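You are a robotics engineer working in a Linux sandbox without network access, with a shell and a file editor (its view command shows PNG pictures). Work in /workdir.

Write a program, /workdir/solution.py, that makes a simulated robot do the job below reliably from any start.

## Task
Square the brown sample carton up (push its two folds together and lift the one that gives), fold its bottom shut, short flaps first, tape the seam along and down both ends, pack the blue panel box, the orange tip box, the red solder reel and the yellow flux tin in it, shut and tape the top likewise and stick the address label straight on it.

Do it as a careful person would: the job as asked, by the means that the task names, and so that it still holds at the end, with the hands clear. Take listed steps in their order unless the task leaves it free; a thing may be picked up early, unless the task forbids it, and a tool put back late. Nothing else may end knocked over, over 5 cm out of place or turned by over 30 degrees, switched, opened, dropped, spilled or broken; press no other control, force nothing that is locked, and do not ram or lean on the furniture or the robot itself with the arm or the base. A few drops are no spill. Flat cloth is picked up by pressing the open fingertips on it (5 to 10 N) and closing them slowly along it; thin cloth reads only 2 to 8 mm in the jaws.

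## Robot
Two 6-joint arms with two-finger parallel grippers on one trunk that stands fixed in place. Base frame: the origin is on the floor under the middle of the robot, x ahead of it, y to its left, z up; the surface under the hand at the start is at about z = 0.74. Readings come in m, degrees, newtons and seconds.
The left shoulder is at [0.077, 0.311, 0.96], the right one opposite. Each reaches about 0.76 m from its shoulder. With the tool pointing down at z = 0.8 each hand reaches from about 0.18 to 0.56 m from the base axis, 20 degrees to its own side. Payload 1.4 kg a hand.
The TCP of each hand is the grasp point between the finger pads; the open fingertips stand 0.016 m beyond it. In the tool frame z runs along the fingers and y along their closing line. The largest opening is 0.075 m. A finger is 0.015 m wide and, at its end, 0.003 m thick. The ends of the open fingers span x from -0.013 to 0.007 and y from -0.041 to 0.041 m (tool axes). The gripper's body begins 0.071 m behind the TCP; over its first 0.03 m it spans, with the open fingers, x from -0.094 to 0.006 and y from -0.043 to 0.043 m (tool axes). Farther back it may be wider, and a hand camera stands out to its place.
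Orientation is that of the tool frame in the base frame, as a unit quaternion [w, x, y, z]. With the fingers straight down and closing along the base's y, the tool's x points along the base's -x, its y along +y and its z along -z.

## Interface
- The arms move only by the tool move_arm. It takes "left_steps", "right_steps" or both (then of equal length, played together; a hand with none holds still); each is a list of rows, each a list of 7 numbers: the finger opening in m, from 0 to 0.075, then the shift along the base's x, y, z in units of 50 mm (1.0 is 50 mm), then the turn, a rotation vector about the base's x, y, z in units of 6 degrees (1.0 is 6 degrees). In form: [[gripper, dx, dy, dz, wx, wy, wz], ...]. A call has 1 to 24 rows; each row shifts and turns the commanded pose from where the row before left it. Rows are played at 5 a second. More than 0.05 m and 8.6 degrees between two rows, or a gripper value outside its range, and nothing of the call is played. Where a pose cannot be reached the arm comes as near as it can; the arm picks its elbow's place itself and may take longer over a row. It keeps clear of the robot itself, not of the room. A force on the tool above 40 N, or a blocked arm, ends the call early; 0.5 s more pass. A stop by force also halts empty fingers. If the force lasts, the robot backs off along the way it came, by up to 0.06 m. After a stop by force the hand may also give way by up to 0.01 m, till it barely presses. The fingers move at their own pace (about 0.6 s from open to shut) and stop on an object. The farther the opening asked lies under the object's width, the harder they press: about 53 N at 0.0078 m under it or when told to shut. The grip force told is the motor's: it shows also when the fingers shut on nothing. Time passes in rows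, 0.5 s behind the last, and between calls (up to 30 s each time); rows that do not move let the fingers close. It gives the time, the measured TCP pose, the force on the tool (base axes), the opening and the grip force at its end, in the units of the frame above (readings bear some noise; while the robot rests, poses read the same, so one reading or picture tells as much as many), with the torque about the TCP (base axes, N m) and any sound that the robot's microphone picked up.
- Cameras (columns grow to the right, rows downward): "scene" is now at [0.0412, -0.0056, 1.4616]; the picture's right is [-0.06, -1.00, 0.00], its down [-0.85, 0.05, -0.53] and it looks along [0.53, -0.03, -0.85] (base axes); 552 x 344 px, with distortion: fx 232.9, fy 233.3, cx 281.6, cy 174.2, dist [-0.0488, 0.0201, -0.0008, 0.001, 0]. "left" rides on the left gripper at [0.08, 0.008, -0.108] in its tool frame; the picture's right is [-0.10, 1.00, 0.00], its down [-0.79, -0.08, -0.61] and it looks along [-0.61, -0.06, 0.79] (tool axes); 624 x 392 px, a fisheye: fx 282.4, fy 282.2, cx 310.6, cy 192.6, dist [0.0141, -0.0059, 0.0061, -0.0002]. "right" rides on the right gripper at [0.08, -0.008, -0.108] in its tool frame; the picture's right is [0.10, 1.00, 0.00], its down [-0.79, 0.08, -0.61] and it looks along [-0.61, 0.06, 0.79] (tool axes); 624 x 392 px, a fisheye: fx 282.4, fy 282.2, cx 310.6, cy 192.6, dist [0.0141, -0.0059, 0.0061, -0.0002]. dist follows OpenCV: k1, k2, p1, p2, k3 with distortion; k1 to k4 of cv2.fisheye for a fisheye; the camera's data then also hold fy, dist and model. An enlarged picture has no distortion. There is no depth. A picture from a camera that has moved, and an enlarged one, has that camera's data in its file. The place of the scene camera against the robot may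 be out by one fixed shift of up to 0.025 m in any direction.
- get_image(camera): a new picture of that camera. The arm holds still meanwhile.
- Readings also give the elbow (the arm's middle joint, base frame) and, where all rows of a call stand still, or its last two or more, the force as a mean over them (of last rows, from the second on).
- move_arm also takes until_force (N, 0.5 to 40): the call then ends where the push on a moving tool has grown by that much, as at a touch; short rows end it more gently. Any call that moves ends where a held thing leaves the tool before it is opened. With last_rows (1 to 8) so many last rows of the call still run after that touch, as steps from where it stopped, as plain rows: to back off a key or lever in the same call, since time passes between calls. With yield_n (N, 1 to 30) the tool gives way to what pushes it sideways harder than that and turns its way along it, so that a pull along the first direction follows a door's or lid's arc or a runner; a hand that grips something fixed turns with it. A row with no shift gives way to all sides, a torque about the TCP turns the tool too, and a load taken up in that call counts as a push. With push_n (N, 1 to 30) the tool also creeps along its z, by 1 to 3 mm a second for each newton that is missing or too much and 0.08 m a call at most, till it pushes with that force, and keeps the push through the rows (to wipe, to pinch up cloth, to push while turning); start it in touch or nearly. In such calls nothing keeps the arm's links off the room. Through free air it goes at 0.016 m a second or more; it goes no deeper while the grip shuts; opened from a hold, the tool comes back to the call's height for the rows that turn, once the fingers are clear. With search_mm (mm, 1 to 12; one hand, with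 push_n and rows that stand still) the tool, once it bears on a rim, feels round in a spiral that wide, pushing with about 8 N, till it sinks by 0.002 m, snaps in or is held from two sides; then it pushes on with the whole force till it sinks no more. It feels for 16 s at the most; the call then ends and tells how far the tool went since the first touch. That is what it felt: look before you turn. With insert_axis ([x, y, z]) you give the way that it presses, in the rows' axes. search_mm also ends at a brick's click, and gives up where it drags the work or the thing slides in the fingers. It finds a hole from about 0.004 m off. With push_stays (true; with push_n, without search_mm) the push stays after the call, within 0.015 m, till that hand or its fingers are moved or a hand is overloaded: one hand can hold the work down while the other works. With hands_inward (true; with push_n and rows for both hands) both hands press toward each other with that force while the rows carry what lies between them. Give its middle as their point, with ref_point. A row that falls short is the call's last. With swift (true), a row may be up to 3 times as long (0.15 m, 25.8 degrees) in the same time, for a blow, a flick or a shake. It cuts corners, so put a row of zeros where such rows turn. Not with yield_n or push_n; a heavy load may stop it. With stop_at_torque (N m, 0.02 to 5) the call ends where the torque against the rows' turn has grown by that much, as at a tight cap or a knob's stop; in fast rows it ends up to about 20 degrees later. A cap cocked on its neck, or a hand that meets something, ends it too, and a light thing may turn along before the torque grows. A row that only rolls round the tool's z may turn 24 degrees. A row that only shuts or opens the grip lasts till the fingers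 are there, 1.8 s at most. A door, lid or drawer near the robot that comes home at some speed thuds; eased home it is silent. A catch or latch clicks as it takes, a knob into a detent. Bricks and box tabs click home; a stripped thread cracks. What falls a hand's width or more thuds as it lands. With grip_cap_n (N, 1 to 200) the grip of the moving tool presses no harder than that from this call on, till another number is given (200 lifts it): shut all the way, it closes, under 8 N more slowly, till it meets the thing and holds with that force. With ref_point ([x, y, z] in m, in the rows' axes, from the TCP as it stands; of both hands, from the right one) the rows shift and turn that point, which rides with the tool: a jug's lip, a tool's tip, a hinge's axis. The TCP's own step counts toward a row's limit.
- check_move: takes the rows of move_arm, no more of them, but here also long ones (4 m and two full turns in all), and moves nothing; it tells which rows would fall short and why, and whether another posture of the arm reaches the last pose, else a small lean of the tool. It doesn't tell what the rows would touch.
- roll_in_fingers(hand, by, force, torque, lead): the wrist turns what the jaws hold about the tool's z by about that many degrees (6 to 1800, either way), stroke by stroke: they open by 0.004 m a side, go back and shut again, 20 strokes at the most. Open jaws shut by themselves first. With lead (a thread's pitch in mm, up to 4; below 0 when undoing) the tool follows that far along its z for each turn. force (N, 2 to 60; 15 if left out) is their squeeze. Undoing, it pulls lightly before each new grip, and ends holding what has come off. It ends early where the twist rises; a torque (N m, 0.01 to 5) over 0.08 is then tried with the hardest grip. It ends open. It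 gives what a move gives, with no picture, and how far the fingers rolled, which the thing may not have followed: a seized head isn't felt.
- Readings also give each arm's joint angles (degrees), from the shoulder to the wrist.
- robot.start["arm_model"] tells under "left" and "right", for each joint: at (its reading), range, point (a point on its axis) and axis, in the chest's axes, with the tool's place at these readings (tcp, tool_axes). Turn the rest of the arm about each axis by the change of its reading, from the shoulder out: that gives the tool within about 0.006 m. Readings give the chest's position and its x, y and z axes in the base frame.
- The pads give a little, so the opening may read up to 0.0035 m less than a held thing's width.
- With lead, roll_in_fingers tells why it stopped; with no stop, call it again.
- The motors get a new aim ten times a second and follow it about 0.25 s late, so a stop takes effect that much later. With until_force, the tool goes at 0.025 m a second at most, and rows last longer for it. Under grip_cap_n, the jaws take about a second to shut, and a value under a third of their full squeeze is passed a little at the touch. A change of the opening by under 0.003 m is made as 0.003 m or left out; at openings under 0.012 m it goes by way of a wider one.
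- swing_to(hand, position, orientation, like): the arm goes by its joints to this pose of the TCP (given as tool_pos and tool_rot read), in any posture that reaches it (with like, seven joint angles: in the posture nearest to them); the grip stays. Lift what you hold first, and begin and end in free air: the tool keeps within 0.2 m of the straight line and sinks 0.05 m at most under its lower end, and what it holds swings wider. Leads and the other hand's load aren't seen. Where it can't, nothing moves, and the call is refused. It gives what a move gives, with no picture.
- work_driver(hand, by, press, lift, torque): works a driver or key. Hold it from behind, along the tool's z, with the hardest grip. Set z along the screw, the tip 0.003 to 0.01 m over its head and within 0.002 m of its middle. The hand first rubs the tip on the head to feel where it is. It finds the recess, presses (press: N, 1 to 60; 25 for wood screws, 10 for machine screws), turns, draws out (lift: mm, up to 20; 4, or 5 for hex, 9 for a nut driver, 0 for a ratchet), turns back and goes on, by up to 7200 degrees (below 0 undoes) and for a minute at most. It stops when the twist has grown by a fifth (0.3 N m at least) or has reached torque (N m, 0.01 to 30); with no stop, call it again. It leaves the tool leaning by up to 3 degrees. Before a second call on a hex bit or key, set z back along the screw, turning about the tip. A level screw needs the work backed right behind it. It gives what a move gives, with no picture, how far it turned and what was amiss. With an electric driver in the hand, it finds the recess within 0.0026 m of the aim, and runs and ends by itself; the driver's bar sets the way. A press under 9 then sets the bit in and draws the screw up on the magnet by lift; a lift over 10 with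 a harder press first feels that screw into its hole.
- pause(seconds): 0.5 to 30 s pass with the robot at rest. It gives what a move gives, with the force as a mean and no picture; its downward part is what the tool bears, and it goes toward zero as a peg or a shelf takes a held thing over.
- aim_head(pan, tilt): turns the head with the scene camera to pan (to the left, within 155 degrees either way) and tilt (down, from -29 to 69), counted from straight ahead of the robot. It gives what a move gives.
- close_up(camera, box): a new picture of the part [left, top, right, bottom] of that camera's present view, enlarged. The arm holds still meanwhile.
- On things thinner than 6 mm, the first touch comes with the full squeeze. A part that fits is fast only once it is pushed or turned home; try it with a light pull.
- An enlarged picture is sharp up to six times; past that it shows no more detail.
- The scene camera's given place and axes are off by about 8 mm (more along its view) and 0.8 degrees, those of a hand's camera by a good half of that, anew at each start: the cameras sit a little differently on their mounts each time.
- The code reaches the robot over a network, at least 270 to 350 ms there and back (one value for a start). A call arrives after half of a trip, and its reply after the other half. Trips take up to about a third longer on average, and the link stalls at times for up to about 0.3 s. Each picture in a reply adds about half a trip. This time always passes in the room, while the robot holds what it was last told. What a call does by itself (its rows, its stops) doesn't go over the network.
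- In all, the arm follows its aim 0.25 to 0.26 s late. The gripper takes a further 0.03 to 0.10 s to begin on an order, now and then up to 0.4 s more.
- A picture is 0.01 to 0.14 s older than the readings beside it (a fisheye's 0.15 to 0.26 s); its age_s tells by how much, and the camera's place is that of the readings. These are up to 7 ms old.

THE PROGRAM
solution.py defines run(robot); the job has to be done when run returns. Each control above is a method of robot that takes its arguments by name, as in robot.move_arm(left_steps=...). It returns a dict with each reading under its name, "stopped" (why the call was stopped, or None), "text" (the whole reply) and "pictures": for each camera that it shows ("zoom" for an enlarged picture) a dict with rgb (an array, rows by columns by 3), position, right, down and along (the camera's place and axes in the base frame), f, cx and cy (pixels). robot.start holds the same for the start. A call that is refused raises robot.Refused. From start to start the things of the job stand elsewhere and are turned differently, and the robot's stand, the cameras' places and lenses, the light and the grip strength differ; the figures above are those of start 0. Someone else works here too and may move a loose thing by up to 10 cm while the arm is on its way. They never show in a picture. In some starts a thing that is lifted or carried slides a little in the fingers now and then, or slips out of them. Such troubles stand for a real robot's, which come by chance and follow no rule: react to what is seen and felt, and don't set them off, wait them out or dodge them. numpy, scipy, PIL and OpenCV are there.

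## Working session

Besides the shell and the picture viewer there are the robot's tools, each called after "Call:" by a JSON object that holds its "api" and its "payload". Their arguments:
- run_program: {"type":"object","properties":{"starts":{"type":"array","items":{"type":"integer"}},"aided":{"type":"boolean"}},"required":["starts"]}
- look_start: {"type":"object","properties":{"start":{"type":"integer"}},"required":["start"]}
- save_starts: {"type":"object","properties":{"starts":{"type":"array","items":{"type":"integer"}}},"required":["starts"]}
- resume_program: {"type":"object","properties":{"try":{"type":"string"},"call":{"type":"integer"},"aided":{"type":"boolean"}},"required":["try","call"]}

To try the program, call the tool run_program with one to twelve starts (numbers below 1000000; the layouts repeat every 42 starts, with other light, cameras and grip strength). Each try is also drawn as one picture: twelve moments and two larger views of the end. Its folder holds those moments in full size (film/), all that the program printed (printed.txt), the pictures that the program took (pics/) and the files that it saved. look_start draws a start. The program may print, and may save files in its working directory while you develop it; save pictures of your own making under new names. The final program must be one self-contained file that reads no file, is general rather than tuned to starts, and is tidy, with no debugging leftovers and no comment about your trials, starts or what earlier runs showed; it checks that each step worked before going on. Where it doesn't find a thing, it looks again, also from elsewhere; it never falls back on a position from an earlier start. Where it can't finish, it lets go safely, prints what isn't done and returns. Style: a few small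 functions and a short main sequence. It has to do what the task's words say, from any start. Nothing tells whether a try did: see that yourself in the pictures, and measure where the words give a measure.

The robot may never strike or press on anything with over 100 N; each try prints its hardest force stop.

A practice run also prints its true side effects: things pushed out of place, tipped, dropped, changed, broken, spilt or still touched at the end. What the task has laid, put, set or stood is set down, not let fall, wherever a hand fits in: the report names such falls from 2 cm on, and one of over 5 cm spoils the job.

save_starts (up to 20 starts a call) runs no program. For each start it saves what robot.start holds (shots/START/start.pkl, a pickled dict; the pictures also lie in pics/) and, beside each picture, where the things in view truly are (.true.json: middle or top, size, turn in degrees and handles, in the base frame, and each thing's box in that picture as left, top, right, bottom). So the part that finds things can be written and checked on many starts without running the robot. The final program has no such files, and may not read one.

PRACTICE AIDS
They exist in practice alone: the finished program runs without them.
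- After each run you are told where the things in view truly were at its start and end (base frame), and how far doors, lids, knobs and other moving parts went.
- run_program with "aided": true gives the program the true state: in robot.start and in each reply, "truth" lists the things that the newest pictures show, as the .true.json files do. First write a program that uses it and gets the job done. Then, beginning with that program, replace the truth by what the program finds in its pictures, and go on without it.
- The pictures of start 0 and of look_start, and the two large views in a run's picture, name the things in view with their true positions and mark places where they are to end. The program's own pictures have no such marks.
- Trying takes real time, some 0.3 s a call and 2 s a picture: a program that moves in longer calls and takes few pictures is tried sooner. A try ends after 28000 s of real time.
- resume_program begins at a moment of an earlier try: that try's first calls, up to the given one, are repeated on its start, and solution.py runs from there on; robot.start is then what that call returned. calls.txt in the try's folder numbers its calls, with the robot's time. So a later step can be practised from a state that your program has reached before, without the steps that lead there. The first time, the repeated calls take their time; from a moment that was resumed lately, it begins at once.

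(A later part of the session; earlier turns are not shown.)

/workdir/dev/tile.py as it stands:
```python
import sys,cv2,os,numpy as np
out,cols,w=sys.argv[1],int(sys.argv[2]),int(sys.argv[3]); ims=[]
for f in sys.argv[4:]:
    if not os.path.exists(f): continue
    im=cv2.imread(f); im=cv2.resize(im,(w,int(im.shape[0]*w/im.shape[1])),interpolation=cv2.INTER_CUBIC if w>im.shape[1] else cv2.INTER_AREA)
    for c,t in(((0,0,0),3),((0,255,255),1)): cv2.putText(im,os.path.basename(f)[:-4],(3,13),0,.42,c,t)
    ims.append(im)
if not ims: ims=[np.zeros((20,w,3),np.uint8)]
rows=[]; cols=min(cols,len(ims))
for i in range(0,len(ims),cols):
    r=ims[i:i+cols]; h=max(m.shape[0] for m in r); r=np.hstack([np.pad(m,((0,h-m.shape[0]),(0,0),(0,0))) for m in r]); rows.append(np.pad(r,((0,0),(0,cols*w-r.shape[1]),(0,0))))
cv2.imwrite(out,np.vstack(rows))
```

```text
truly, parts that move: brown sample carton back bottom flap turns from 90 (shut) to 0 (open) degrees: 0 at the start, -35.1 to 1.7 on the way, -17.5 at the end; brown sample carton back wall turns from 90 (shut) to 0 (open) degrees: 178 at the start, 46.2 to 178 on the way, 99 at the end; brown sample carton left wall turns from 90 (shut) to 0 (open) degrees: 2 at the start, 2 to 133.8 on the way, 81 at the end; brown sample carton left top flap turns from 90 (shut) to 0 (open) degrees: 0 at the start, 0 to 1.4 on the way, 0.4 at the end; brown sample carton front bottom flap turns from 90 (shut) to 0 (open) degrees: 0 at the start, -2.8 to 0.6 on the way, -1.1 at the end; brown sample carton back top flap turns from 90 (shut) to 0 (open) degrees: 0 at the start, 0 to 15.1 on the way, 3.8 at the end; brown sample carton left bottom flap turns from 90 (shut) to 0 (open) degrees: 0 at the start, -19.6 to 14.2 on the way, -6.6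 at the end; brown sample carton front top flap turns from 90 (shut) to 0 (open) degrees: 0 at the start, 0 to 0.1 on the way, 0.1 at the end
Done: calibrate the camera.
Done: find all things.
Done: make room.
Done: square the carton up.
Done: stand it bottom up.
Stopped because the left arm was stopped on its way. Not done: fold the short bottom flaps, fold the long bottom flaps, tape the bottom, turn the carton over, pack it, fold the short top flaps, fold the long top flaps, tape the top, stick the label on, put the tape gun back, push the label feeder back.

start 146: the program ran to its end; ended at 2215 s after 1128 calls; force stops 1, the hardest at 40 N; side effects: none; picture: runs/149_start146/film.png
truly, at the start (base frame, m): brown sample carton middle [0.405, 0.098, 0.742], turned -59.0 degrees; blue panel box middle [0.554, 0.306, 0.759], turned -171.0 degrees; brown sample carton inside top [0.369, 0.076, 0.818], turned -59.0 degrees; orange tip box middle [0.636, -0.157, 0.752], turned -66.0 degrees; red solder reel middle [0.451, 0.5, 0.756], turned 95.0 degrees; yellow flux tin middle [0.757, -0.253, 0.755], turned 17.0 degrees; address label middle [0.309, 0.368, 0.815], turned -112.0 degrees; label feeder middle [0.34, 0.356, 0.777], turned -112.0 degrees; brown sample carton left wall middle [0.387, 0.128, 0.748], turned to 2.0 degrees (shut 90.0, open 0.0); brown sample carton left bottom flap middle [0.317, 0.085, 0.748], turned to 0.0 degrees (shut 90.0, open 0.0); brown sample carton left top flap middle [0.458, 0.17, 0.748], turned to 0.0 degrees (shut 90.0, open 0.0); brown sample carton front bottom flap middle [0.331, 0.053, 0.742], turned to 0.0 degrees (shut 90.0, open 0.0); brown sample carton front top flap middle [0.479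, 0.142, 0.742], turned to 0.0 degrees (shut 90.0, open 0.0); red tape gun middle [0.419, -0.256, 0.769], turned 10.0 degrees; brown sample carton back wall middle [0.483, -0.031, 0.751], turned to 178.0 degrees (shut 90.0, open 0.0); brown sample carton back bottom flap middle [0.409, -0.075, 0.751], turned to 0.0 degrees (shut 90.0, open 0.0)
truly, at the end (base frame, m): brown sample carton middle [0.439, 0.038, 0.79], turned -34.0 degrees; blue panel box middle [0.366, -0.053, 0.765], turned -26.0 degrees; brown sample carton inside top [0.395, -0.026, 0.748], turned -34.0 degrees; orange tip box middle [0.434, -0.018, 0.759], turned 141.0 degrees; red solder reel middle [0.357, 0.036, 0.763], turned -148.0 degrees; yellow flux tin middle [0.427, -0.08, 0.762], turned 120.0 degrees; address label middle [0.39, -0.058, 0.84], turned -125.0 degrees; label feeder middle [0.34, 0.356, 0.777], turned -112.0 degrees; red tape gun middle [0.414, -0.26, 0.769], turned 6.0 degrees; brown sample carton back wall middle [0.352, -0.089, 0.79], turned to 90.2 degrees (shut 90.0, open 0.0); brown sample carton back top flap middle [0.374, -0.058, 0.838], turned to 90.1 degrees (shut 90.0, open 0.0); brown sample carton right top flap middle [0.456, -0.067, 0.834], turned to 89.8 degrees (shut 90.0, open 0.0); brown sample carton left wall middle [0.303, 0.037, 0.79], turned to 89.8 degrees (shut 90.0, open 0.0); brown sample carton left top flap middle [0.335, 0.016, 0.834], turned to 89.8 degrees (shut 90.0, open 0.0); brown sample carton right wall middle [0.488, -0.089, 0.79], turned to 89.8 degrees (shut 90.0, open 0.0); brown sample carton back bottom flap middle [0.374, -0.058, 0.742], turned to 90.0 degrees (shut 90.0, open 0.0)
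truly, parts that move: brown sample carton left wall turns from 90 (shut) to 0 (open) degrees: 2 at the start, 2 to 135 on the way, 89.8 at the end; brown sample carton left bottom flap turns from 90 (shut) to 0 (open) degrees: 0 at the start, 0 to 153.4 on the way, 89.7 at the end; brown sample carton left top flap turns from 90 (shut) to 0 (open) degrees: 0 at the start, -74.9 to 135.2 on the way, 89.8 at the end; brown sample carton front bottom flap turns from 90 (shut) to 0 (open) degrees: 0 at the start, -0.9 to 90.4 on the way, 90 at the end; brown sample carton front top flap turns from 90 (shut) to 0 (open) degrees: 0 at the start, -0.9 to 90.3 on the way, 90 at the end; brown sample carton back wall turns from 90 (shut) to 0 (open) degrees: 178 at the start, 45 to 178 on the way, 90.2 at the end; brown sample carton back bottom flap turns from 90 (shut) to 0 (open) degrees: 0 at the start, -7.8 to 90.6 on the way, 90 at the end; brown sample carton right bottom flap turns from 90 (shut) to 0 (open) degrees: -0 at the start, -0.6 to 160.3 on the way, 89.7 at the end
Done: calibrate the camera.
Done: find all things.
Done: make room.
Done: square the carton up.
Done: stand it bottom up.
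Done: fold the short bottom flaps.
Done: fold the long bottom flaps.
Done: tape the bottom.
Done: turn the carton over.
Done: pack it.
Done: fold the short top flaps.
Done: fold the long top flaps.
Done: tape the top.
Done: stick the label on.
Done: put the tape gun back.
Done: push the label feeder back.
The carton is packed, taped and labelled.

start 150: the program ran to its end; ended at 1632 s after 921 calls; force stops 3, the hardest at 41 N; side effects: none; picture: runs/149_start150/film.png
truly, at the start (base frame, m): brown sample carton middle [0.307, 0.098, 0.742], turned -82.0 degrees; blue panel box middle [0.533, 0.3, 0.759], turned 174.0 degrees; brown sample carton inside top [0.265, 0.092, 0.818], turned -82.0 degrees; orange tip box middle [0.259, -0.423, 0.752], turned 12.0 degrees; red solder reel middle [0.437, 0.327, 0.756], turned 95.0 degrees; yellow flux tin middle [0.602, -0.414, 0.755], turned 30.0 degrees; address label middle [0.289, 0.346, 0.815], turned -99.0 degrees; brown sample carton back bottom flap middle [0.242, -0.062, 0.751], turned to 0.0 degrees (shut 90.0, open 0.0); brown sample carton back wall middle [0.328, -0.05, 0.751], turned to 178.0 degrees (shut 90.0, open 0.0); brown sample carton back top flap middle [0.413, -0.038, 0.751], turned to 0.0 degrees (shut 90.0, open 0.0); brown sample carton front bottom flap middle [0.221, 0.086, 0.742], turned to 0.0 degrees (shut 90.0, open 0.0); brown sample carton left bottom flap middle [0.22, 0.121, 0.748], turned to 0.0 degrees (shut 90.0, open 0.0); brown sample carton left wall middle [0.302, 0.133, 0.748], turned to 2.0 degrees (shut 90.0, open 0.0); label feeder middle [0.321, 0.341, 0.777], turned -99.0 degrees; brown sample carton front top flap middle [0.392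, 0.11, 0.742], turned to 0.0 degrees (shut 90.0, open 0.0); red tape gun middle [0.369, -0.256, 0.769], turned 10.0 degrees
truly, at the end (base frame, m): brown sample carton middle [0.403, -0.107, 0.79], turned -175.0 degrees; blue panel box middle [0.388, -0.035, 0.765], turned -171.0 degrees; red solder reel middle [0.458, -0.051, 0.763], turned 98.0 degrees; yellow flux tin middle [0.309, -0.012, 0.763], turned -146.0 degrees; address label middle [0.289, 0.346, 0.815], turned -99.0 degrees; label feeder middle [0.321, 0.341, 0.777], turned -99.0 degrees; red tape gun middle [0.444, -0.47, 0.769], turned 75.0 degrees; brown sample carton front top flap middle [0.403, -0.107, 0.876], turned to 1.5 degrees (shut 90.0, open 0.0); brown sample carton right top flap middle [0.319, -0.038, 0.851], turned to 64.8 degrees (shut 90.0, open 0.0); brown sample carton back top flap middle [0.388, 0.044, 0.877], turned to 1.4 degrees (shut 90.0, open 0.0); brown sample carton right wall middle [0.284, -0.041, 0.79], turned to 89.6 degrees (shut 90.0, open 0.0); brown sample carton back wall middle [0.388, 0.046, 0.791], turned to 90.4 degrees (shut 90.0, open 0.0); brown sample carton front bottom flap middle [0.399, -0.069, 0.742], turned to 89.5 degrees (shut 90.0, open 0.0)
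truly, parts that move: brown sample carton back bottom flap turns from 90 (shut) to 0 (open) degrees: 0 at the start, -5.3 to 90.3 on the way, 89.6 at the end; brown sample carton back wall turns from 90 (shut) to 0 (open) degrees: 178 at the start, 45 to 178 on the way, 90.4 at the end; brown sample carton back top flap turns from 90 (shut) to 0 (open) degrees: 0 at the start, -0.7 to 5.8 on the way, 1.4 at the end; brown sample carton front bottom flap turns from 90 (shut) to 0 (open) degrees: 0 at the start, 0 to 90.3 on the way, 89.5 at the end; brown sample carton left bottom flap turns from 90 (shut) to 0 (open) degrees: 0 at the start, 0 to 135.9 on the way, 89.7 at the end; brown sample carton left wall turns from 90 (shut) to 0 (open) degrees: 2 at the start, 2 to 135 on the way, 89.6 at the end; brown sample carton front top flap turns from 90 (shut) to 0 (open) degrees: 0 at the start, -1.6 to 9.9 on the way, 1.5 at the end; brown sample carton left top flap turns from 90 (shut) to 0 (open) degrees: 0 at the start, -27.6 to 135.3 on the way, 81.8 at the end
Done: calibrate the camera.
Done: find all things.
Done: make room.
Done: square the carton up.
Done: stand it bottom up.
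Done: fold the short bottom flaps.
Done: fold the long bottom flaps.
Done: tape the bottom.
Done: turn the carton over.
Done: pack it.
Done: fold the short top flaps.
Stopped because the flaps do not fold. Not done: fold the long top flaps, tape the top, stick the label on, put the tape gun back, push the label feeder back.

start 152: the program ran to its end; ended at 2169 s after 1122 calls; force stops 0; side effects: none; picture: runs/149_start152/film.png
truly, at the start (base frame, m): blue panel box middle [0.694, 0.145, 0.759], turned 163.0 degrees; brown sample carton inside top [0.459, -0.025, 0.818], turned -110.0 degrees; orange tip box middle [0.715, -0.485, 0.752], turned -150.0 degrees; red solder reel middle [0.616, 0.38, 0.756], turned 151.0 degrees; yellow flux tin middle [0.41, -0.555, 0.755], turned 105.0 degrees; address label middle [0.423, 0.217, 0.815], turned -70.0 degrees; brown sample carton back bottom flap middle [0.365, -0.15, 0.751], turned to 0.0 degrees (shut 90.0, open 0.0); label feeder middle [0.454, 0.228, 0.777], turned -70.0 degrees; brown sample carton back wall middle [0.446, -0.18, 0.751], turned to 178.0 degrees (shut 90.0, open 0.0); brown sample carton left bottom flap middle [0.433, 0.022, 0.748], turned to 0.0 degrees (shut 90.0, open 0.0); brown sample carton front bottom flap middle [0.417, -0.009, 0.742], turned to 0.0 degrees (shut 90.0, open 0.0); brown sample carton back top flap middle [0.527, -0.21, 0.751], turned to 0.0 degrees (shut 90.0, open 0.0); red tape gun middle [0.469, -0.406, 0.769], turned 10.0 degrees; brown sample carton left wall middle [0.511, -0.007, 0.748], turned to 2.0 degrees (shut 90.0, open 0.0); brown sample carton front top flap middle [0.579, -0.069, 0.742], turned to 0.0 degrees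 (shut 90.0, open 0.0); brown sample carton left top flap middle [0.588, -0.035, 0.748], turned to 0.0 degrees (shut 90.0, open 0.0)
truly, at the end (base frame, m): brown sample carton middle [0.44, 0.015, 0.79], turned -43.0 degrees; blue panel box middle [0.366, -0.054, 0.765], turned -45.0 degrees; brown sample carton inside top [0.387, -0.041, 0.748], turned -43.0 degrees; orange tip box middle [0.42, -0.03, 0.758], turned 137.0 degrees; red solder reel middle [0.349, 0.029, 0.763], turned -82.0 degrees; yellow flux tin middle [0.409, -0.102, 0.762], turned 92.0 degrees; address label middle [0.376, -0.074, 0.84], turned -132.0 degrees; red tape gun middle [0.468, -0.404, 0.769], turned 9.0 degrees; label feeder middle [0.454, 0.228, 0.777], turned -70.0 degrees; brown sample carton back wall middle [0.334, -0.097, 0.79], turned to 90.1 degrees (shut 90.0, open 0.0); brown sample carton back top flap middle [0.36, -0.069, 0.838], turned to 90.1 degrees (shut 90.0, open 0.0); brown sample carton right top flap middle [0.441, -0.091, 0.834], turned to 89.8 degrees (shut 90.0, open 0.0); brown sample carton right wall middle [0.468, -0.118, 0.79], turned to 89.9 degrees (shut 90.0, open 0.0); brown sample carton left wall middle [0.305, 0.036, 0.79], turned to 89.9 degrees (shut 90.0, open 0.0); brown sample carton back bottom flap middle [0.36, -0.069, 0.742], turned to 90.0 degrees (shut 90.0, open 0.0); brown sample carton left top flap middle [0.333, 0.009, 0.834], turned to 89.8 degrees (shut 90.0, open 0.0)
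truly, parts that move: brown sample carton back bottom flap turns from 90 (shut) to 0 (open) degrees: 0 at the start, -4.2 to 90.5 on the way, 90 at the end; brown sample carton back wall turns from 90 (shut) to 0 (open) degrees: 178 at the start, 45 to 178 on the way, 90.1 at the end; brown sample carton left bottom flap turns from 90 (shut) to 0 (open) degrees: 0 at the start, 0 to 154.1 on the way, 89.7 at the end; brown sample carton front bottom flap turns from 90 (shut) to 0 (open) degrees: 0 at the start, 0 to 90.4 on the way, 90 at the end; brown sample carton back top flap turns from 90 (shut) to 0 (open) degrees: 0 at the start, -1 to 90.3 on the way, 90.1 at the end; brown sample carton left wall turns from 90 (shut) to 0 (open) degrees: 2 at the start, 2 to 135 on the way, 89.9 at the end; brown sample carton front top flap turns from 90 (shut) to 0 (open) degrees: 0 at the start, -0.5 to 90.3 on the way, 90.1 at the end; brown sample carton left top flap turns from 90 (shut) to 0 (open) degrees: 0 at the start, -74.6 to 135.2 on the way, 89.8 at the end
Done: calibrate the camera.
Done: find all things.
Done: make room.
Done: square the carton up.
Done: stand it bottom up.
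Done: fold the short bottom flaps.
Done: fold the long bottom flaps.
Done: tape the bottom.
Done: turn the carton over.
Done: pack it.
Done: fold the short top flaps.
Done: fold the long top flaps.
Done: tape the top.
Done: stick the label on.
Done: put the tape gun back.
Done: push the label feeder back.
The carton is packed, taped and labelled.

start 136: the program ran to its end; ended at 2148 s after 1076 calls; force stops 1, the hardest at 40 N; side effects: none; picture: runs/149_start136/film.png
truly, at the start (base frame, m): blue panel box middle [0.637, -0.011, 0.759], turned -9.0 degrees; brown sample carton inside top [0.418, 0.05, 0.818], turned -90.0 degrees; orange tip box middle [0.6, -0.459, 0.752], turned 32.0 degrees; red solder reel middle [0.662, 0.078, 0.756], turned 157.0 degrees; yellow flux tin middle [0.689, -0.205, 0.755], turned -70.0 degrees; address label middle [0.398, 0.285, 0.815], turned -90.0 degrees; brown sample carton left bottom flap middle [0.378, 0.085, 0.748], turned to 0.0 degrees (shut 90.0, open 0.0); brown sample carton front bottom flap middle [0.374, 0.05, 0.742], turned to 0.0 degrees (shut 90.0, open 0.0); brown sample carton left wall middle [0.46, 0.085, 0.748], turned to 2.0 degrees (shut 90.0, open 0.0); label feeder middle [0.431, 0.285, 0.777], turned -90.0 degrees; brown sample carton left top flap middle [0.542, 0.085, 0.748], turned to 0.0 degrees (shut 90.0, open 0.0); brown sample carton back bottom flap middle [0.374, -0.1, 0.751], turned to 0.0 degrees (shut 90.0, open 0.0); brown sample carton front top flap middle [0.546, 0.05, 0.742], turned to 0.0 degrees (shut 90.0, open 0.0); red tape gun middle [0.469, -0.306, 0.769], turned 10.0 degrees; brown sample carton back wall middle [0.46, -0.1, 0.751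], turned to 178.0 degrees (shut 90.0, open 0.0); brown sample carton right bottom flap middle [0.378, -0.135, 0.744], turned to -0.0 degrees (shut 90.0, open 0.0)
truly, at the end (base frame, m): brown sample carton middle [0.438, 0.046, 0.79], turned -40.0 degrees; blue panel box middle [0.369, -0.04, 0.764], turned 138.0 degrees; brown sample carton inside top [0.388, -0.013, 0.748], turned -40.0 degrees; orange tip box middle [0.437, -0.021, 0.759], turned -38.0 degrees; red solder reel middle [0.359, 0.042, 0.763], turned -18.0 degrees; yellow flux tin middle [0.416, -0.083, 0.762], turned -117.0 degrees; address label middle [0.38, -0.046, 0.84], turned -132.0 degrees; label feeder middle [0.431, 0.285, 0.777], turned -90.0 degrees; red tape gun middle [0.469, -0.309, 0.769], turned 12.0 degrees; brown sample carton back wall middle [0.338, -0.071, 0.79], turned to 89.6 degrees (shut 90.0, open 0.0); brown sample carton left wall middle [0.302, 0.06, 0.79], turned to 90.3 degrees (shut 90.0, open 0.0); brown sample carton left top flap middle [0.331, 0.035, 0.834], turned to 89.8 degrees (shut 90.0, open 0.0); brown sample carton back top flap middle [0.362, -0.042, 0.838], turned to 90.1 degrees (shut 90.0, open 0.0); brown sample carton right top flap middle [0.444, -0.06, 0.834], turned to 89.8 degrees (shut 90.0, open 0.0); brown sample carton right wall middle [0.473, -0.085, 0.79], turned to 90.4 degrees (shut 90.0, open 0.0); brown sample carton front top flap middle [0.413, 0.016, 0.838], turned to 90.0 degrees (shut 90.0, open 0.0)
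truly, parts that move: brown sample carton left bottom flap turns from 90 (shut) to 0 (open) degrees: 0 at the start, 0 to 153.9 on the way, 89.7 at the end; brown sample carton front bottom flap turns from 90 (shut) to 0 (open) degrees: 0 at the start, 0 to 90.5 on the way, 90 at the end; brown sample carton left wall turns from 90 (shut) to 0 (open) degrees: 2 at the start, 2 to 134.3 on the way, 90.3 at the end; brown sample carton left top flap turns from 90 (shut) to 0 (open) degrees: 0 at the start, -78.2 to 133.4 on the way, 89.8 at the end; brown sample carton back bottom flap turns from 90 (shut) to 0 (open) degrees: 0 at the start, -3.5 to 90.4 on the way, 90 at the end; brown sample carton front top flap turns from 90 (shut) to 0 (open) degrees: 0 at the start, -0.5 to 90.3 on the way, 90 at the end; brown sample carton back wall turns from 90 (shut) to 0 (open) degrees: 178 at the start, 45.7 to 178 on the way, 89.6 at the end; brown sample carton right bottom flap turns from 90 (shut) to 0 (open) degrees: -0 at the start, -0 to 144.9 on the way, 89.7 at the end
Done: calibrate the camera.
Done: find all things.
Done: make room.
Done: square the carton up.
Done: stand it bottom up.
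Done: fold the short bottom flaps.
Done: fold the long bottom flaps.
Done: tape the bottom.
Done: turn the carton over.
Done: pack it.
Done: fold the short top flaps.
Done: fold the long top flaps.
Done: tape the top.
Done: stick the label on.
Done: put the tape gun back.
Done: push the label feeder back.
The carton is packed, taped and labelled.

start 126: the program ran to its end; ended at 1975 s after 1020 calls; force stops 0; side effects: none; picture: runs/149_start126/film.png
truly, at the start (base frame, m): blue panel box middle [0.605, 0.133, 0.759], turned -42.0 degrees; brown sample carton inside top [0.341, 0.041, 0.818], turned -84.0 degrees; orange tip box middle [0.675, -0.425, 0.752], turned 100.0 degrees; red solder reel middle [0.546, 0.259, 0.756], turned 84.0 degrees; yellow flux tin middle [0.498, -0.507, 0.755], turned 174.0 degrees; address label middle [0.324, 0.3, 0.815], turned -103.0 degrees; brown sample carton left bottom flap middle [0.297, 0.071, 0.748], turned to 0.0 degrees (shut 90.0, open 0.0); brown sample carton left wall middle [0.379, 0.08, 0.748], turned to 2.0 degrees (shut 90.0, open 0.0); brown sample carton front bottom flap middle [0.297, 0.036, 0.742], turned to 0.0 degrees (shut 90.0, open 0.0); brown sample carton left top flap middle [0.461, 0.088, 0.748], turned to 0.0 degrees (shut 90.0, open 0.0); label feeder middle [0.356, 0.293, 0.777], turned -103.0 degrees; brown sample carton front top flap middle [0.469, 0.054, 0.742], turned to 0.0 degrees (shut 90.0, open 0.0); brown sample carton back bottom flap middle [0.313, -0.113, 0.751], turned to 0.0 degrees (shut 90.0, open 0.0); brown sample carton back wall middle [0.399, -0.104, 0.751], turned to 178.0 degrees (shut 90.0, open 0.0); red tape gun middle [0.419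, -0.306, 0.769], turned 10.0 degrees; brown sample carton right bottom flap middle [0.32, -0.148, 0.744], turned to -0.0 degrees (shut 90.0, open 0.0)
truly, at the end (base frame, m): brown sample carton middle [0.444, 0.04, 0.79], turned -43.0 degrees; blue panel box middle [0.369, -0.035, 0.764], turned 135.0 degrees; brown sample carton inside top [0.392, -0.016, 0.748], turned -43.0 degrees; orange tip box middle [0.435, -0.019, 0.759], turned 135.0 degrees; red solder reel middle [0.36, 0.05, 0.763], turned -132.0 degrees; yellow flux tin middle [0.421, -0.085, 0.762], turned 154.0 degrees; address label middle [0.375, -0.04, 0.841], turned -132.0 degrees; label feeder middle [0.356, 0.293, 0.777], turned -103.0 degrees; red tape gun middle [0.418, -0.305, 0.769], turned 8.0 degrees; brown sample carton back wall middle [0.339, -0.072, 0.79], turned to 90.0 degrees (shut 90.0, open 0.0); brown sample carton left wall middle [0.31, 0.06, 0.79], turned to 90.0 degrees (shut 90.0, open 0.0); brown sample carton back top flap middle [0.365, -0.045, 0.839], turned to 88.9 degrees (shut 90.0, open 0.0); brown sample carton left top flap middle [0.338, 0.034, 0.834], turned to 89.7 degrees (shut 90.0, open 0.0); brown sample carton right top flap middle [0.446, -0.066, 0.834], turned to 89.7 degrees (shut 90.0, open 0.0); brown sample carton right wall middle [0.474, -0.092, 0.79], turned to 90.0 degrees (shut 90.0, open 0.0)
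truly, parts that move: brown sample carton left bottom flap turns from 90 (shut) to 0 (open) degrees: 0 at the start, 0 to 153.3 on the way, 89.7 at the end; brown sample carton left wall turns from 90 (shut) to 0 (open) degrees: 2 at the start, 2 to 135 on the way, 90 at the end; brown sample carton front bottom flap turns from 90 (shut) to 0 (open) degrees: 0 at the start, 0 to 90.4 on the way, 90 at the end; brown sample carton left top flap turns from 90 (shut) to 0 (open) degrees: 0 at the start, -77.4 to 135.2 on the way, 89.7 at the end; brown sample carton front top flap turns from 90 (shut) to 0 (open) degrees: 0 at the start, -1 to 90.3 on the way, 89.9 at the end; brown sample carton back bottom flap turns from 90 (shut) to 0 (open) degrees: 0 at the start, -4.6 to 90.4 on the way, 90 at the end; brown sample carton back wall turns from 90 (shut) to 0 (open) degrees: 178 at the start, 45 to 178 on the way, 90 at the end; brown sample carton right bottom flap turns from 90 (shut) to 0 (open) degrees: -0 at the start, -0 to 150.1 on the way, 89.7 at the end
Done: calibrate the camera.
Done: find all things.
Done: make room.
Done: square the carton up.
Done: stand it bottom up.
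Done: fold the short bottom flaps.
Done: fold the long bottom flaps.
Done: tape the bottom.
Done: turn the carton over.
Done: pack it.
Done: fold the short top flaps.
Done: fold the long top flaps.
Done: tape the top.
Done: stick the label on.
Done: put the tape gun back.
Done: push the label feeder back.
The carton is packed, taped and labelled.

start 129: the program ran to its end; ended at 1999 s after 1026 calls; force stops 0; side effects: none; picture: runs/149_start129/film.png
truly, at the start (base frame, m): blue panel box middle [0.69, 0.201, 0.759], turned 168.0 degrees; brown sample carton inside top [0.418, 0.1, 0.818], turned -90.0 degrees; orange tip box middle [0.687, -0.369, 0.752], turned -111.0 degrees; red solder reel middle [0.642, 0.086, 0.756], turned 136.0 degrees; yellow flux tin middle [0.596, -0.426, 0.755], turned 62.0 degrees; address label middle [0.398, 0.335, 0.815], turned -90.0 degrees; brown sample carton left bottom flap middle [0.378, 0.135, 0.748], turned to 0.0 degrees (shut 90.0, open 0.0); label feeder middle [0.431, 0.335, 0.777], turned -90.0 degrees; brown sample carton front bottom flap middle [0.374, 0.1, 0.742], turned to 0.0 degrees (shut 90.0, open 0.0); brown sample carton left wall middle [0.46, 0.135, 0.748], turned to 2.0 degrees (shut 90.0, open 0.0); brown sample carton left top flap middle [0.542, 0.135, 0.748], turned to 0.0 degrees (shut 90.0, open 0.0); brown sample carton front top flap middle [0.546, 0.1, 0.742], turned to 0.0 degrees (shut 90.0, open 0.0); brown sample carton back bottom flap middle [0.374, -0.05, 0.751], turned to 0.0 degrees (shut 90.0, open 0.0); red tape gun middle [0.469, -0.256, 0.769], turned 10.0 degrees; brown sample carton back wall middle [0.46, -0.05, 0.751], turned to 178.0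 degrees (shut 90.0, open 0.0); brown sample carton right bottom flap middle [0.378, -0.085, 0.744], turned to -0.0 degrees (shut 90.0, open 0.0)
truly, at the end (base frame, m): brown sample carton middle [0.425, 0.046, 0.79], turned -33.0 degrees; blue panel box middle [0.37, -0.047, 0.764], turned -32.0 degrees; brown sample carton inside top [0.384, -0.018, 0.748], turned -33.0 degrees; orange tip box middle [0.435, -0.008, 0.759], turned 150.0 degrees; red solder reel middle [0.339, 0.04, 0.763], turned -58.0 degrees; yellow flux tin middle [0.433, -0.081, 0.762], turned 38.0 degrees; address label middle [0.377, -0.053, 0.84], turned -122.0 degrees; label feeder middle [0.431, 0.335, 0.777], turned -90.0 degrees; red tape gun middle [0.462, -0.252, 0.769], turned 12.0 degrees; brown sample carton back wall middle [0.342, -0.083, 0.79], turned to 90.2 degrees (shut 90.0, open 0.0); brown sample carton back top flap middle [0.363, -0.051, 0.838], turned to 89.9 degrees (shut 90.0, open 0.0); brown sample carton left wall middle [0.29, 0.042, 0.79], turned to 89.8 degrees (shut 90.0, open 0.0); brown sample carton left top flap middle [0.322, 0.021, 0.834], turned to 89.7 degrees (shut 90.0, open 0.0); brown sample carton right top flap middle [0.446, -0.058, 0.834], turned to 89.7 degrees (shut 90.0, open 0.0); brown sample carton right wall middle [0.478, -0.079, 0.79], turned to 89.8 degrees (shut 90.0, open 0.0)
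truly, parts that move: brown sample carton left bottom flap turns from 90 (shut) to 0 (open) degrees: 0 at the start, 0 to 147.1 on the way, 89.7 at the end; brown sample carton front bottom flap turns from 90 (shut) to 0 (open) degrees: 0 at the start, 0 to 90.3 on the way, 90 at the end; brown sample carton left wall turns from 90 (shut) to 0 (open) degrees: 2 at the start, 2 to 135 on the way, 89.8 at the end; brown sample carton left top flap turns from 90 (shut) to 0 (open) degrees: 0 at the start, -74.3 to 131.9 on the way, 89.7 at the end; brown sample carton front top flap turns from 90 (shut) to 0 (open) degrees: 0 at the start, -1.7 to 90.3 on the way, 89.9 at the end; brown sample carton back bottom flap turns from 90 (shut) to 0 (open) degrees: 0 at the start, -2 to 90.3 on the way, 90 at the end; brown sample carton back wall turns from 90 (shut) to 0 (open) degrees: 178 at the start, 45 to 178 on the way, 90.2 at the end; brown sample carton right bottom flap turns from 90 (shut) to 0 (open) degrees: -0 at the start, -0 to 144.9 on the way, 89.7 at the end
Done: calibrate the camera.
Done: find all things.
Done: make room.
Done: square the carton up.
Done: stand it bottom up.
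Done: fold the short bottom flaps.
Done: fold the long bottom flaps.
Done: tape the bottom.
Done: turn the carton over.
Done: pack it.
Done: fold the short top flaps.
Done: fold the long top flaps.
Done: tape the top.
Done: stick the label on.
Done: put the tape gun back.
Done: push the label feeder back.
The carton is packed, taped and labelled.

start 154: the program ran to its end; ended at 2215 s after 1147 calls; force stops 0; side effects: none; picture: runs/149_start154/film.png
truly, at the start (base frame, m): brown sample carton middle [0.396, 0.061, 0.742], turned -63.0 degrees; blue panel box middle [0.606, -0.013, 0.759], turned -66.0 degrees; brown sample carton inside top [0.359, 0.041, 0.818], turned -63.0 degrees; orange tip box middle [0.626, -0.455, 0.752], turned -10.0 degrees; red solder reel middle [0.49, 0.253, 0.756], turned -152.0 degrees; yellow flux tin middle [0.384, -0.452, 0.755], turned 10.0 degrees; address label middle [0.33, 0.324, 0.815], turned -91.0 degrees; brown sample carton back bottom flap middle [0.388, -0.112, 0.751], turned to 0.0 degrees (shut 90.0, open 0.0); brown sample carton left wall middle [0.38, 0.092, 0.748], turned to 2.0 degrees (shut 90.0, open 0.0); brown sample carton left bottom flap middle [0.307, 0.054, 0.748], turned to 0.0 degrees (shut 90.0, open 0.0); label feeder middle [0.363, 0.323, 0.777], turned -91.0 degrees; brown sample carton front bottom flap middle [0.319, 0.021, 0.742], turned to 0.0 degrees (shut 90.0, open 0.0); brown sample carton left top flap middle [0.453, 0.13, 0.748], turned to 0.0 degrees (shut 90.0, open 0.0); red tape gun middle [0.419, -0.306, 0.769], turned 10.0 degrees; brown sample carton back wall middle [0.465, -0.072, 0.751], turned to 178.0 degrees (shut 90.0, open 0.0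); brown sample carton front top flap middle [0.473, 0.1, 0.742], turned to 0.0 degrees (shut 90.0, open 0.0)
truly, at the end (base frame, m): brown sample carton middle [0.429, 0.049, 0.79], turned -36.0 degrees; blue panel box middle [0.363, -0.039, 0.764], turned 146.0 degrees; brown sample carton inside top [0.385, -0.013, 0.748], turned -36.0 degrees; orange tip box middle [0.444, -0.007, 0.759], turned -43.0 degrees; red solder reel middle [0.353, 0.037, 0.763], turned -29.0 degrees; yellow flux tin middle [0.423, -0.071, 0.762], turned -3.0 degrees; address label middle [0.385, -0.047, 0.84], turned -126.0 degrees; label feeder middle [0.363, 0.323, 0.777], turned -92.0 degrees; red tape gun middle [0.41, -0.309, 0.769], turned 7.0 degrees; brown sample carton back wall middle [0.341, -0.077, 0.79], turned to 90.5 degrees (shut 90.0, open 0.0); brown sample carton left wall middle [0.294, 0.051, 0.79], turned to 89.5 degrees (shut 90.0, open 0.0); brown sample carton left top flap middle [0.325, 0.029, 0.834], turned to 89.8 degrees (shut 90.0, open 0.0); brown sample carton back top flap middle [0.363, -0.046, 0.838], turned to 90.1 degrees (shut 90.0, open 0.0); brown sample carton right top flap middle [0.445, -0.057, 0.834], turned to 89.8 degrees (shut 90.0, open 0.0); brown sample carton front top flap middle [0.407, 0.018, 0.838], turned to 90.0 degrees (shut 90.0, open 0.0); brown sample carton right wall middle [0.476, -0.079, 0.79], turned to 89.5 degrees (shut 90.0, open 0.0)
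truly, parts that move: brown sample carton back bottom flap turns from 90 (shut) to 0 (open) degrees: 0 at the start, -8 to 90.4 on the way, 90 at the end; brown sample carton left wall turns from 90 (shut) to 0 (open) degrees: 2 at the start, 2 to 135 on the way, 89.5 at the end; brown sample carton left bottom flap turns from 90 (shut) to 0 (open) degrees: 0 at the start, 0 to 160.1 on the way, 89.7 at the end; brown sample carton front bottom flap turns from 90 (shut) to 0 (open) degrees: 0 at the start, -3.7 to 90.4 on the way, 90 at the end; brown sample carton left top flap turns from 90 (shut) to 0 (open) degrees: 0 at the start, -73.7 to 135.2 on the way, 89.8 at the end; brown sample carton back wall turns from 90 (shut) to 0 (open) degrees: 178 at the start, 45 to 178 on the way, 90.5 at the end; brown sample carton front top flap turns from 90 (shut) to 0 (open) degrees: 0 at the start, -2 to 90.3 on the way, 90 at the end; brown sample carton back top flap turns from 90 (shut) to 0 (open) degrees: 0 at the start, -2.2 to 90.3 on the way, 90.1 at the end
Done: calibrate the camera.
Done: find all things.
Done: make room.
Done: square the carton up.
Done: stand it bottom up.
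Done: fold the short bottom flaps.
Done: fold the long bottom flaps.
Done: tape the bottom.
Done: turn the carton over.
Done: pack it.
Done: fold the short top flaps.
Done: fold the long top flaps.
Done: tape the top.
Done: stick the label on.
Done: put the tape gun back.
Done: push the label feeder back.
The carton is packed, taped and labelled.

start 158: the program ran to its end; ended at 2231 s after 1185 calls; force stops 0; side effects: none; picture: runs/149_start158/film.png
truly, at the start (base frame, m): blue panel box middle [0.342, 0.421, 0.759], turned 67.0 degrees; brown sample carton inside top [0.268, 0.05, 0.818], turned -90.0 degrees; orange tip box middle [0.497, -0.138, 0.752], turned 22.0 degrees; red solder reel middle [0.506, 0.181, 0.756], turned -1.0 degrees; yellow flux tin middle [0.402, -0.475, 0.755], turned 3.0 degrees; address label middle [0.248, 0.285, 0.815], turned -90.0 degrees; red tape gun middle [0.319, -0.306, 0.769], turned 10.0 degrees; label feeder middle [0.281, 0.285, 0.777], turned -90.0 degrees; brown sample carton left wall middle [0.31, 0.085, 0.748], turned to 2.0 degrees (shut 90.0, open 0.0); brown sample carton left bottom flap middle [0.228, 0.085, 0.748], turned to 0.0 degrees (shut 90.0, open 0.0); brown sample carton left top flap middle [0.392, 0.085, 0.748], turned to 0.0 degrees (shut 90.0, open 0.0); brown sample carton front bottom flap middle [0.224, 0.05, 0.742], turned to 0.0 degrees (shut 90.0, open 0.0); brown sample carton front top flap middle [0.396, 0.05, 0.742], turned to 0.0 degrees (shut 90.0, open 0.0); brown sample carton right wall middle [0.31, -0.135, 0.744], turned to 2.0 degrees (shut 90.0, open 0.0); brown sample carton right bottom flap middle [0.228, -0.135, 0.744], turned to -0.0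 degrees (shut 90.0, open 0.0); brown sample carton back wall middle [0.31, -0.1, 0.751], turned to 178.0 degrees (shut 90.0, open 0.0)
truly, at the end (base frame, m): brown sample carton middle [0.436, 0.044, 0.79], turned -40.0 degrees; blue panel box middle [0.368, -0.033, 0.764], turned 140.0 degrees; brown sample carton inside top [0.386, -0.015, 0.748], turned -40.0 degrees; orange tip box middle [0.437, -0.017, 0.759], turned -41.0 degrees; red solder reel middle [0.349, 0.055, 0.763], turned 151.0 degrees; yellow flux tin middle [0.419, -0.081, 0.762], turned 11.0 degrees; address label middle [0.38, -0.044, 0.84], turned -129.0 degrees; label feeder middle [0.241, 0.283, 0.777], turned -96.0 degrees; red tape gun middle [0.338, -0.306, 0.769], turned 11.0 degrees; brown sample carton back wall middle [0.337, -0.074, 0.79], turned to 90.1 degrees (shut 90.0, open 0.0); brown sample carton back top flap middle [0.362, -0.045, 0.838], turned to 90.0 degrees (shut 90.0, open 0.0); brown sample carton left wall middle [0.301, 0.057, 0.79], turned to 89.9 degrees (shut 90.0, open 0.0); brown sample carton left top flap middle [0.33, 0.033, 0.834], turned to 89.7 degrees (shut 90.0, open 0.0); brown sample carton right top flap middle [0.443, -0.062, 0.834], turned to 89.7 degrees (shut 90.0, open 0.0); brown sample carton right wall middle [0.472, -0.087, 0.79], turned to 89.9 degrees (shut 90.0, open 0.0)
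truly, parts that move: brown sample carton left wall turns from 90 (shut) to 0 (open) degrees: 2 at the start, 2 to 135 on the way, 89.9 at the end; brown sample carton left bottom flap turns from 90 (shut) to 0 (open) degrees: 0 at the start, 0 to 150.1 on the way, 89.7 at the end; brown sample carton left top flap turns from 90 (shut) to 0 (open) degrees: 0 at the start, -80 to 135.2 on the way, 89.7 at the end; brown sample carton front bottom flap turns from 90 (shut) to 0 (open) degrees: 0 at the start, 0 to 90.4 on the way, 90 at the end; brown sample carton front top flap turns from 90 (shut) to 0 (open) degrees: 0 at the start, -0.7 to 90.3 on the way, 90 at the end; brown sample carton right wall turns from 90 (shut) to 0 (open) degrees: 2 at the start, 2 to 92.9 on the way, 89.9 at the end; brown sample carton right bottom flap turns from 90 (shut) to 0 (open) degrees: -0 at the start, -0 to 149.1 on the way, 89.7 at the end; brown sample carton back wall turns from 90 (shut) to 0 (open) degrees: 178 at the start, 45 to 178 on the way, 90.1 at the end
Done: calibrate the camera.
Done: find all things.
Done: make room.
Done: square the carton up.
Done: stand it bottom up.
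Done: fold the short bottom flaps.
Done: fold the long bottom flaps.
Done: tape the bottom.
Done: turn the carton over.
Done: pack it.
Done: fold the short top flaps.
Done: fold the long top flaps.
Done: tape the top.
Done: stick the label on.
Done: put the tape gun back.
Done: push the label feeder back.
The carton is packed, taped and labelled.

start 163: the program ran to its end; ended at 1523 s after 777 calls; force stops 0; side effects: none; picture: runs/149_start163/film.png
truly, at the start (base frame, m): blue panel box middle [0.571, 0.0, 0.759], turned 74.0 degrees; brown sample carton inside top [0.368, 0.079, 0.818], turned -101.0 degrees; orange tip box middle [0.6, -0.143, 0.752], turned -111.0 degrees; red solder reel middle [0.62, 0.321, 0.756], turned 78.0 degrees; yellow flux tin middle [0.393, -0.495, 0.755], turned -57.0 degrees; address label middle [0.3, 0.318, 0.815], turned -105.0 degrees; label feeder middle [0.332, 0.31, 0.777], turned -105.0 degrees; brown sample carton back bottom flap middle [0.295, -0.059, 0.751], turned to 0.0 degrees (shut 90.0, open 0.0); brown sample carton back wall middle [0.38, -0.076, 0.751], turned to 178.0 degrees (shut 90.0, open 0.0); brown sample carton left bottom flap middle [0.336, 0.122, 0.748], turned to 0.0 degrees (shut 90.0, open 0.0); brown sample carton left wall middle [0.416, 0.105, 0.748], turned to 2.0 degrees (shut 90.0, open 0.0); brown sample carton front bottom flap middle [0.325, 0.088, 0.742], turned to 0.0 degrees (shut 90.0, open 0.0); brown sample carton back top flap middle [0.464, -0.093, 0.751], turned to 0.0 degrees (shut 90.0, open 0.0); red tape gun middle [0.369, -0.306, 0.769], turned 10.0 degrees; brown sample carton left top flap middle [0.497, 0.089, 0.748], turned to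 0.0 degrees (shut 90.0, open 0.0); brown sample carton front top flap middle [0.494, 0.054, 0.742], turned to 0.0 degrees (shut 90.0, open 0.0)
truly, at the end (base frame, m): brown sample carton middle [0.345, -0.08, 0.79], turned 138.0 degrees; blue panel box middle [0.435, -0.007, 0.765], turned -57.0 degrees; brown sample carton inside top [0.396, -0.023, 0.748], turned 138.0 degrees; orange tip box middle [0.335, -0.019, 0.759], turned -45.0 degrees; red solder reel middle [0.433, -0.087, 0.763], turned 30.0 degrees; yellow flux tin middle [0.367, 0.034, 0.762], turned 136.0 degrees; address label middle [0.3, 0.318, 0.815], turned -105.0 degrees; label feeder middle [0.332, 0.31, 0.777], turned -105.0 degrees; brown sample carton front top flap middle [0.365, -0.058, 0.861], turned to 52.6 degrees (shut 90.0, open 0.0); brown sample carton right wall middle [0.313, 0.052, 0.79], turned to 89.9 degrees (shut 90.0, open 0.0); brown sample carton right top flap middle [0.342, 0.026, 0.836], turned to 87.2 degrees (shut 90.0, open 0.0); brown sample carton left top flap middle [0.451, -0.073, 0.836], turned to 87.2 degrees (shut 90.0, open 0.0); red tape gun middle [0.57, -0.188, 0.789], turned -180.0 degrees; brown sample carton left wall middle [0.48, -0.098, 0.79], turned to 89.9 degrees (shut 90.0, open 0.0)
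truly, parts that move: brown sample carton back bottom flap turns from 90 (shut) to 0 (open) degrees: 0 at the start, -1.9 to 90.3 on the way, 90 at the end; brown sample carton back wall turns from 90 (shut) to 0 (open) degrees: 178 at the start, 45 to 178 on the way, 90.1 at the end; brown sample carton left bottom flap turns from 90 (shut) to 0 (open) degrees: 0 at the start, 0 to 145.7 on the way, 89.7 at the end; brown sample carton left wall turns from 90 (shut) to 0 (open) degrees: 2 at the start, 2 to 135 on the way, 89.9 at the end; brown sample carton front bottom flap turns from 90 (shut) to 0 (open) degrees: 0 at the start, 0 to 90.3 on the way, 90 at the end; brown sample carton back top flap turns from 90 (shut) to 0 (open) degrees: 0 at the start, -0.8 to 90.3 on the way, 52.7 at the end; brown sample carton left top flap turns from 90 (shut) to 0 (open) degrees: 0 at the start, -68.9 to 128.1 on the way, 87.2 at the end; brown sample carton front top flap turns from 90 (shut) to 0 (open) degrees: 0 at the start, -0.6 to 90.3 on the way, 52.6 at the end
Done: calibrate the camera.
Done: find all things.
Done: make room.
Done: square the carton up.
Done: stand it bottom up.
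Done: fold the short bottom flaps.
Done: fold the long bottom flaps.
Done: tape the bottom.
Done: turn the carton over.
Done: pack it.
Done: fold the short top flaps.
Done: fold the long top flaps.
Taping once more, as the tape gun slipped out.
Stopped because the tape gun is lost. Not done: tape the top, stick the label on, put the tape gun back, push the label feeder back.
```

View /workdir/runs/149_start145/film.png

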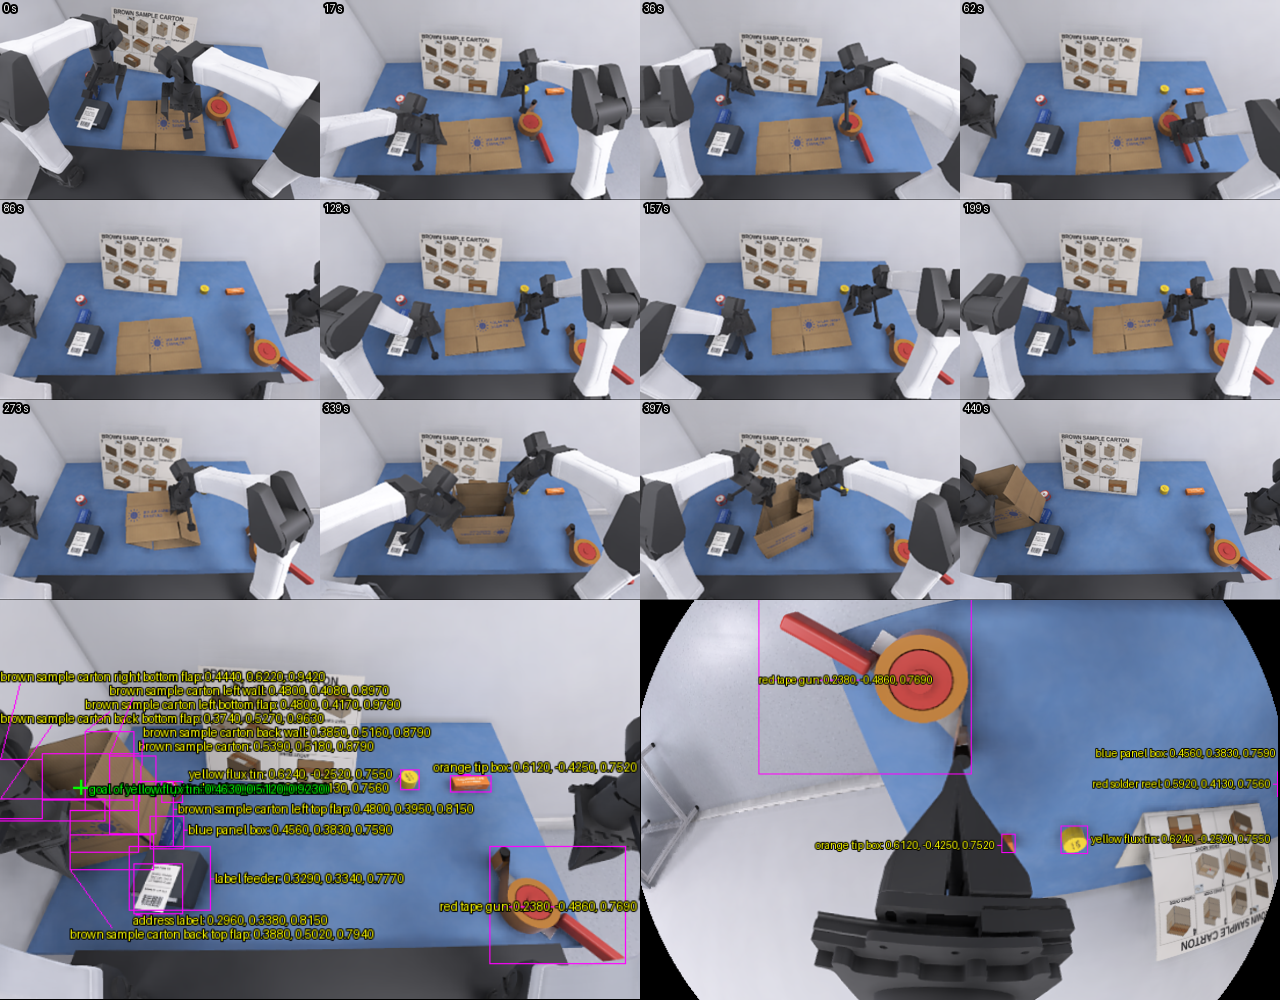

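```bash
cd /workdir; cat dev/lp.py dev/pic.py; sed -n 170,240p runs/149_start145/calls.txt | cut -c1-230; ls runs/149_start145/pics | tail -30
```

```text
import glob,json,numpy as np,cv2
exec(open('/workdir/solution.py').read().split("if __name__")[0]) if 'Bench' not in globals() else None
np.set_printoptions(precision=3,suppress=True,linewidth=200)
def pics(run):
    R=sorted(glob.glob('/workdir/runs/'+run))[0]
    calls=[l.split() for l in open(R+'/calls.txt') if l[0].isdigit()]
    cs=[int(c[0]) for c in calls if c[-1] in('close_up','get_image')]
    fs=sorted([f for f in glob.glob(R+'/pics/*.png') if not f.split('/')[-1].startswith('000')],key=lambda f:int(f.split('/')[-1].split('_')[0]))
    return dict(zip(cs[-len(fs):],fs))
def load(f):
    j=json.load(open(f[:-3]+'json')); p={k:(np.array(v) if isinstance(v,list) else v) for k,v in j.items()}
    p['rgb']=cv2.imread(f)[...,::-1].copy(); return p
def handpose(f):
    p=load(f); s=1 if 'left' in f else -1
    C=np.column_stack([p[k] for k in('right','down','along')])
    T=np.column_stack([[-.10*s,1,0],[-.79,-.08*s,-.61],[-.61,-.06*s,.79]]); u,_,v=np.linalg.svd(T); T=u@v
    A=C@T.T
    return p['position']-A@vec(.08,.008*s,-.108),A
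def mkbench(run):
    P=pics(run); cs=sorted(P); b=Bench.__new__(Bench)
    b.tables={cam:table_colour(load(P[c])) for cam,c in zip(('scene','left','right'),cs[:3])}
    b.fix=np.zeros(6); b.kinds={GUN: Gun(), CARTON: Flat(), FEEDER: Feeder(), **ITEMS}; b.spots={}; b.drawings=[]
    b.furniture=[Box(vec(.5, 0, .64), vec(.5, 1, .1)), Box(vec(1.5, 0, .9), vec(.25, .35, .15)),Box(vec(.5, 1.75, 1), vec(1, .2, 1))]
    return b,P
import sys,glob,subprocess
R=sorted(glob.glob('/workdir/runs/'+sys.argv[1]))[0]
calls=[l.split() for l in open(R+'/calls.txt') if l[0].isdigit()]
cs=[int(c[0]) for c in calls if c[-1] in('close_up','get_image')]
fs=sorted([f for f in glob.glob(R+'/pics/*.png') if not f.split('/')[-1].startswith('000')],key=lambda f:int(f.split('/')[-1].split('_')[0]))
m=dict(zip(cs[-len(fs):],fs))
a,b=map(int,sys.argv[2:4]); sel=[(c,f) for c,f in m.items() if a<=c<=b]
n=int(sys.argv[4]) if len(sys.argv)>4 else 9
if len(sel)>n: sel=[sel[round(i*(len(sel)-1)/(n-1))] for i in range(n)]
print([(c,f.split('/')[-1]) for c,f in sel])
subprocess.run(['python3','/workdir/dev/tile.py','/workdir/view/t.png','3','480',*[f for c,f in sel]])
170 360.7 s move_arm
171 361.0 s close_up
172 361.5 s close_up
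173 362.7 s move_arm
174 363.0 s close_up
175 364.3 s move_arm
176 365.3 s move_arm
177 365.6 s close_up
178 366.8 s move_arm
179 367.8 s move_arm
180 368.1 s close_up
181 369.3 s move_arm
182 369.6 s close_up
183 370.8 s move_arm
184 371.1 s close_up
185 372.3 s move_arm
186 373.3 s move_arm
187 373.6 s close_up
188 375.0 s move_arm
189 376.0 s move_arm
190 377.3 s move_arm
191 378.6 s move_arm
192 378.9 s close_up
193 380.3 s move_arm
194 381.6 s move_arm
195 382.9 s move_arm
196 383.9 s move_arm
197 384.2 s close_up
198 385.6 s move_arm
199 386.6 s move_arm
200 387.8 s move_arm
201 388.8 s move_arm
202 389.1 s close_up
203 390.6 s move_arm
204 391.6 s move_arm
205 392.6 s move_arm
206 393.7 s move_arm
207 394.0 s close_up
208 395.4 s move_arm
209 396.4 s move_arm
210 397.4 s move_arm
211 398.5 s move_arm
212 399.8 s pause
213 404.0 s move_arm
214 404.3 s close_up
215 405.0 s get_image
216 405.5 s close_up
217 406.2 s close_up
218 407.0 s close_up
219 411.8 s move_arm
220 416.6 s move_arm
221 416.9 s get_image
222 417.4 s close_up
223 422.2 s move_arm
224 423.4 s move_arm
225 424.6 s move_arm
226 425.6 s move_arm
227 427.1 s move_arm
228 429.0 s move_arm
229 430.0 s move_arm
230 431.4 s move_arm
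231 433.3 s move_arm
232 434.9 s move_arm
233 438.7 s move_arm
234 439.8 s swing_to
212_zoom.json
212_zoom.png
214_zoom.json
214_zoom.png
216_zoom.json
216_zoom.png
219_zoom.json
219_zoom.png
225_zoom.json
225_zoom.png
230_zoom.json
230_zoom.png
235_zoom.json
235_zoom.png
240_zoom.json
240_zoom.png
248_zoom.json
248_zoom.png
249_scene.json
249_scene.png
250_zoom.json
250_zoom.png
251_zoom.json
251_zoom.png
252_zoom.json
252_zoom.png
255_scene.json
255_scene.png
256_zoom.json
256_zoom.png
```

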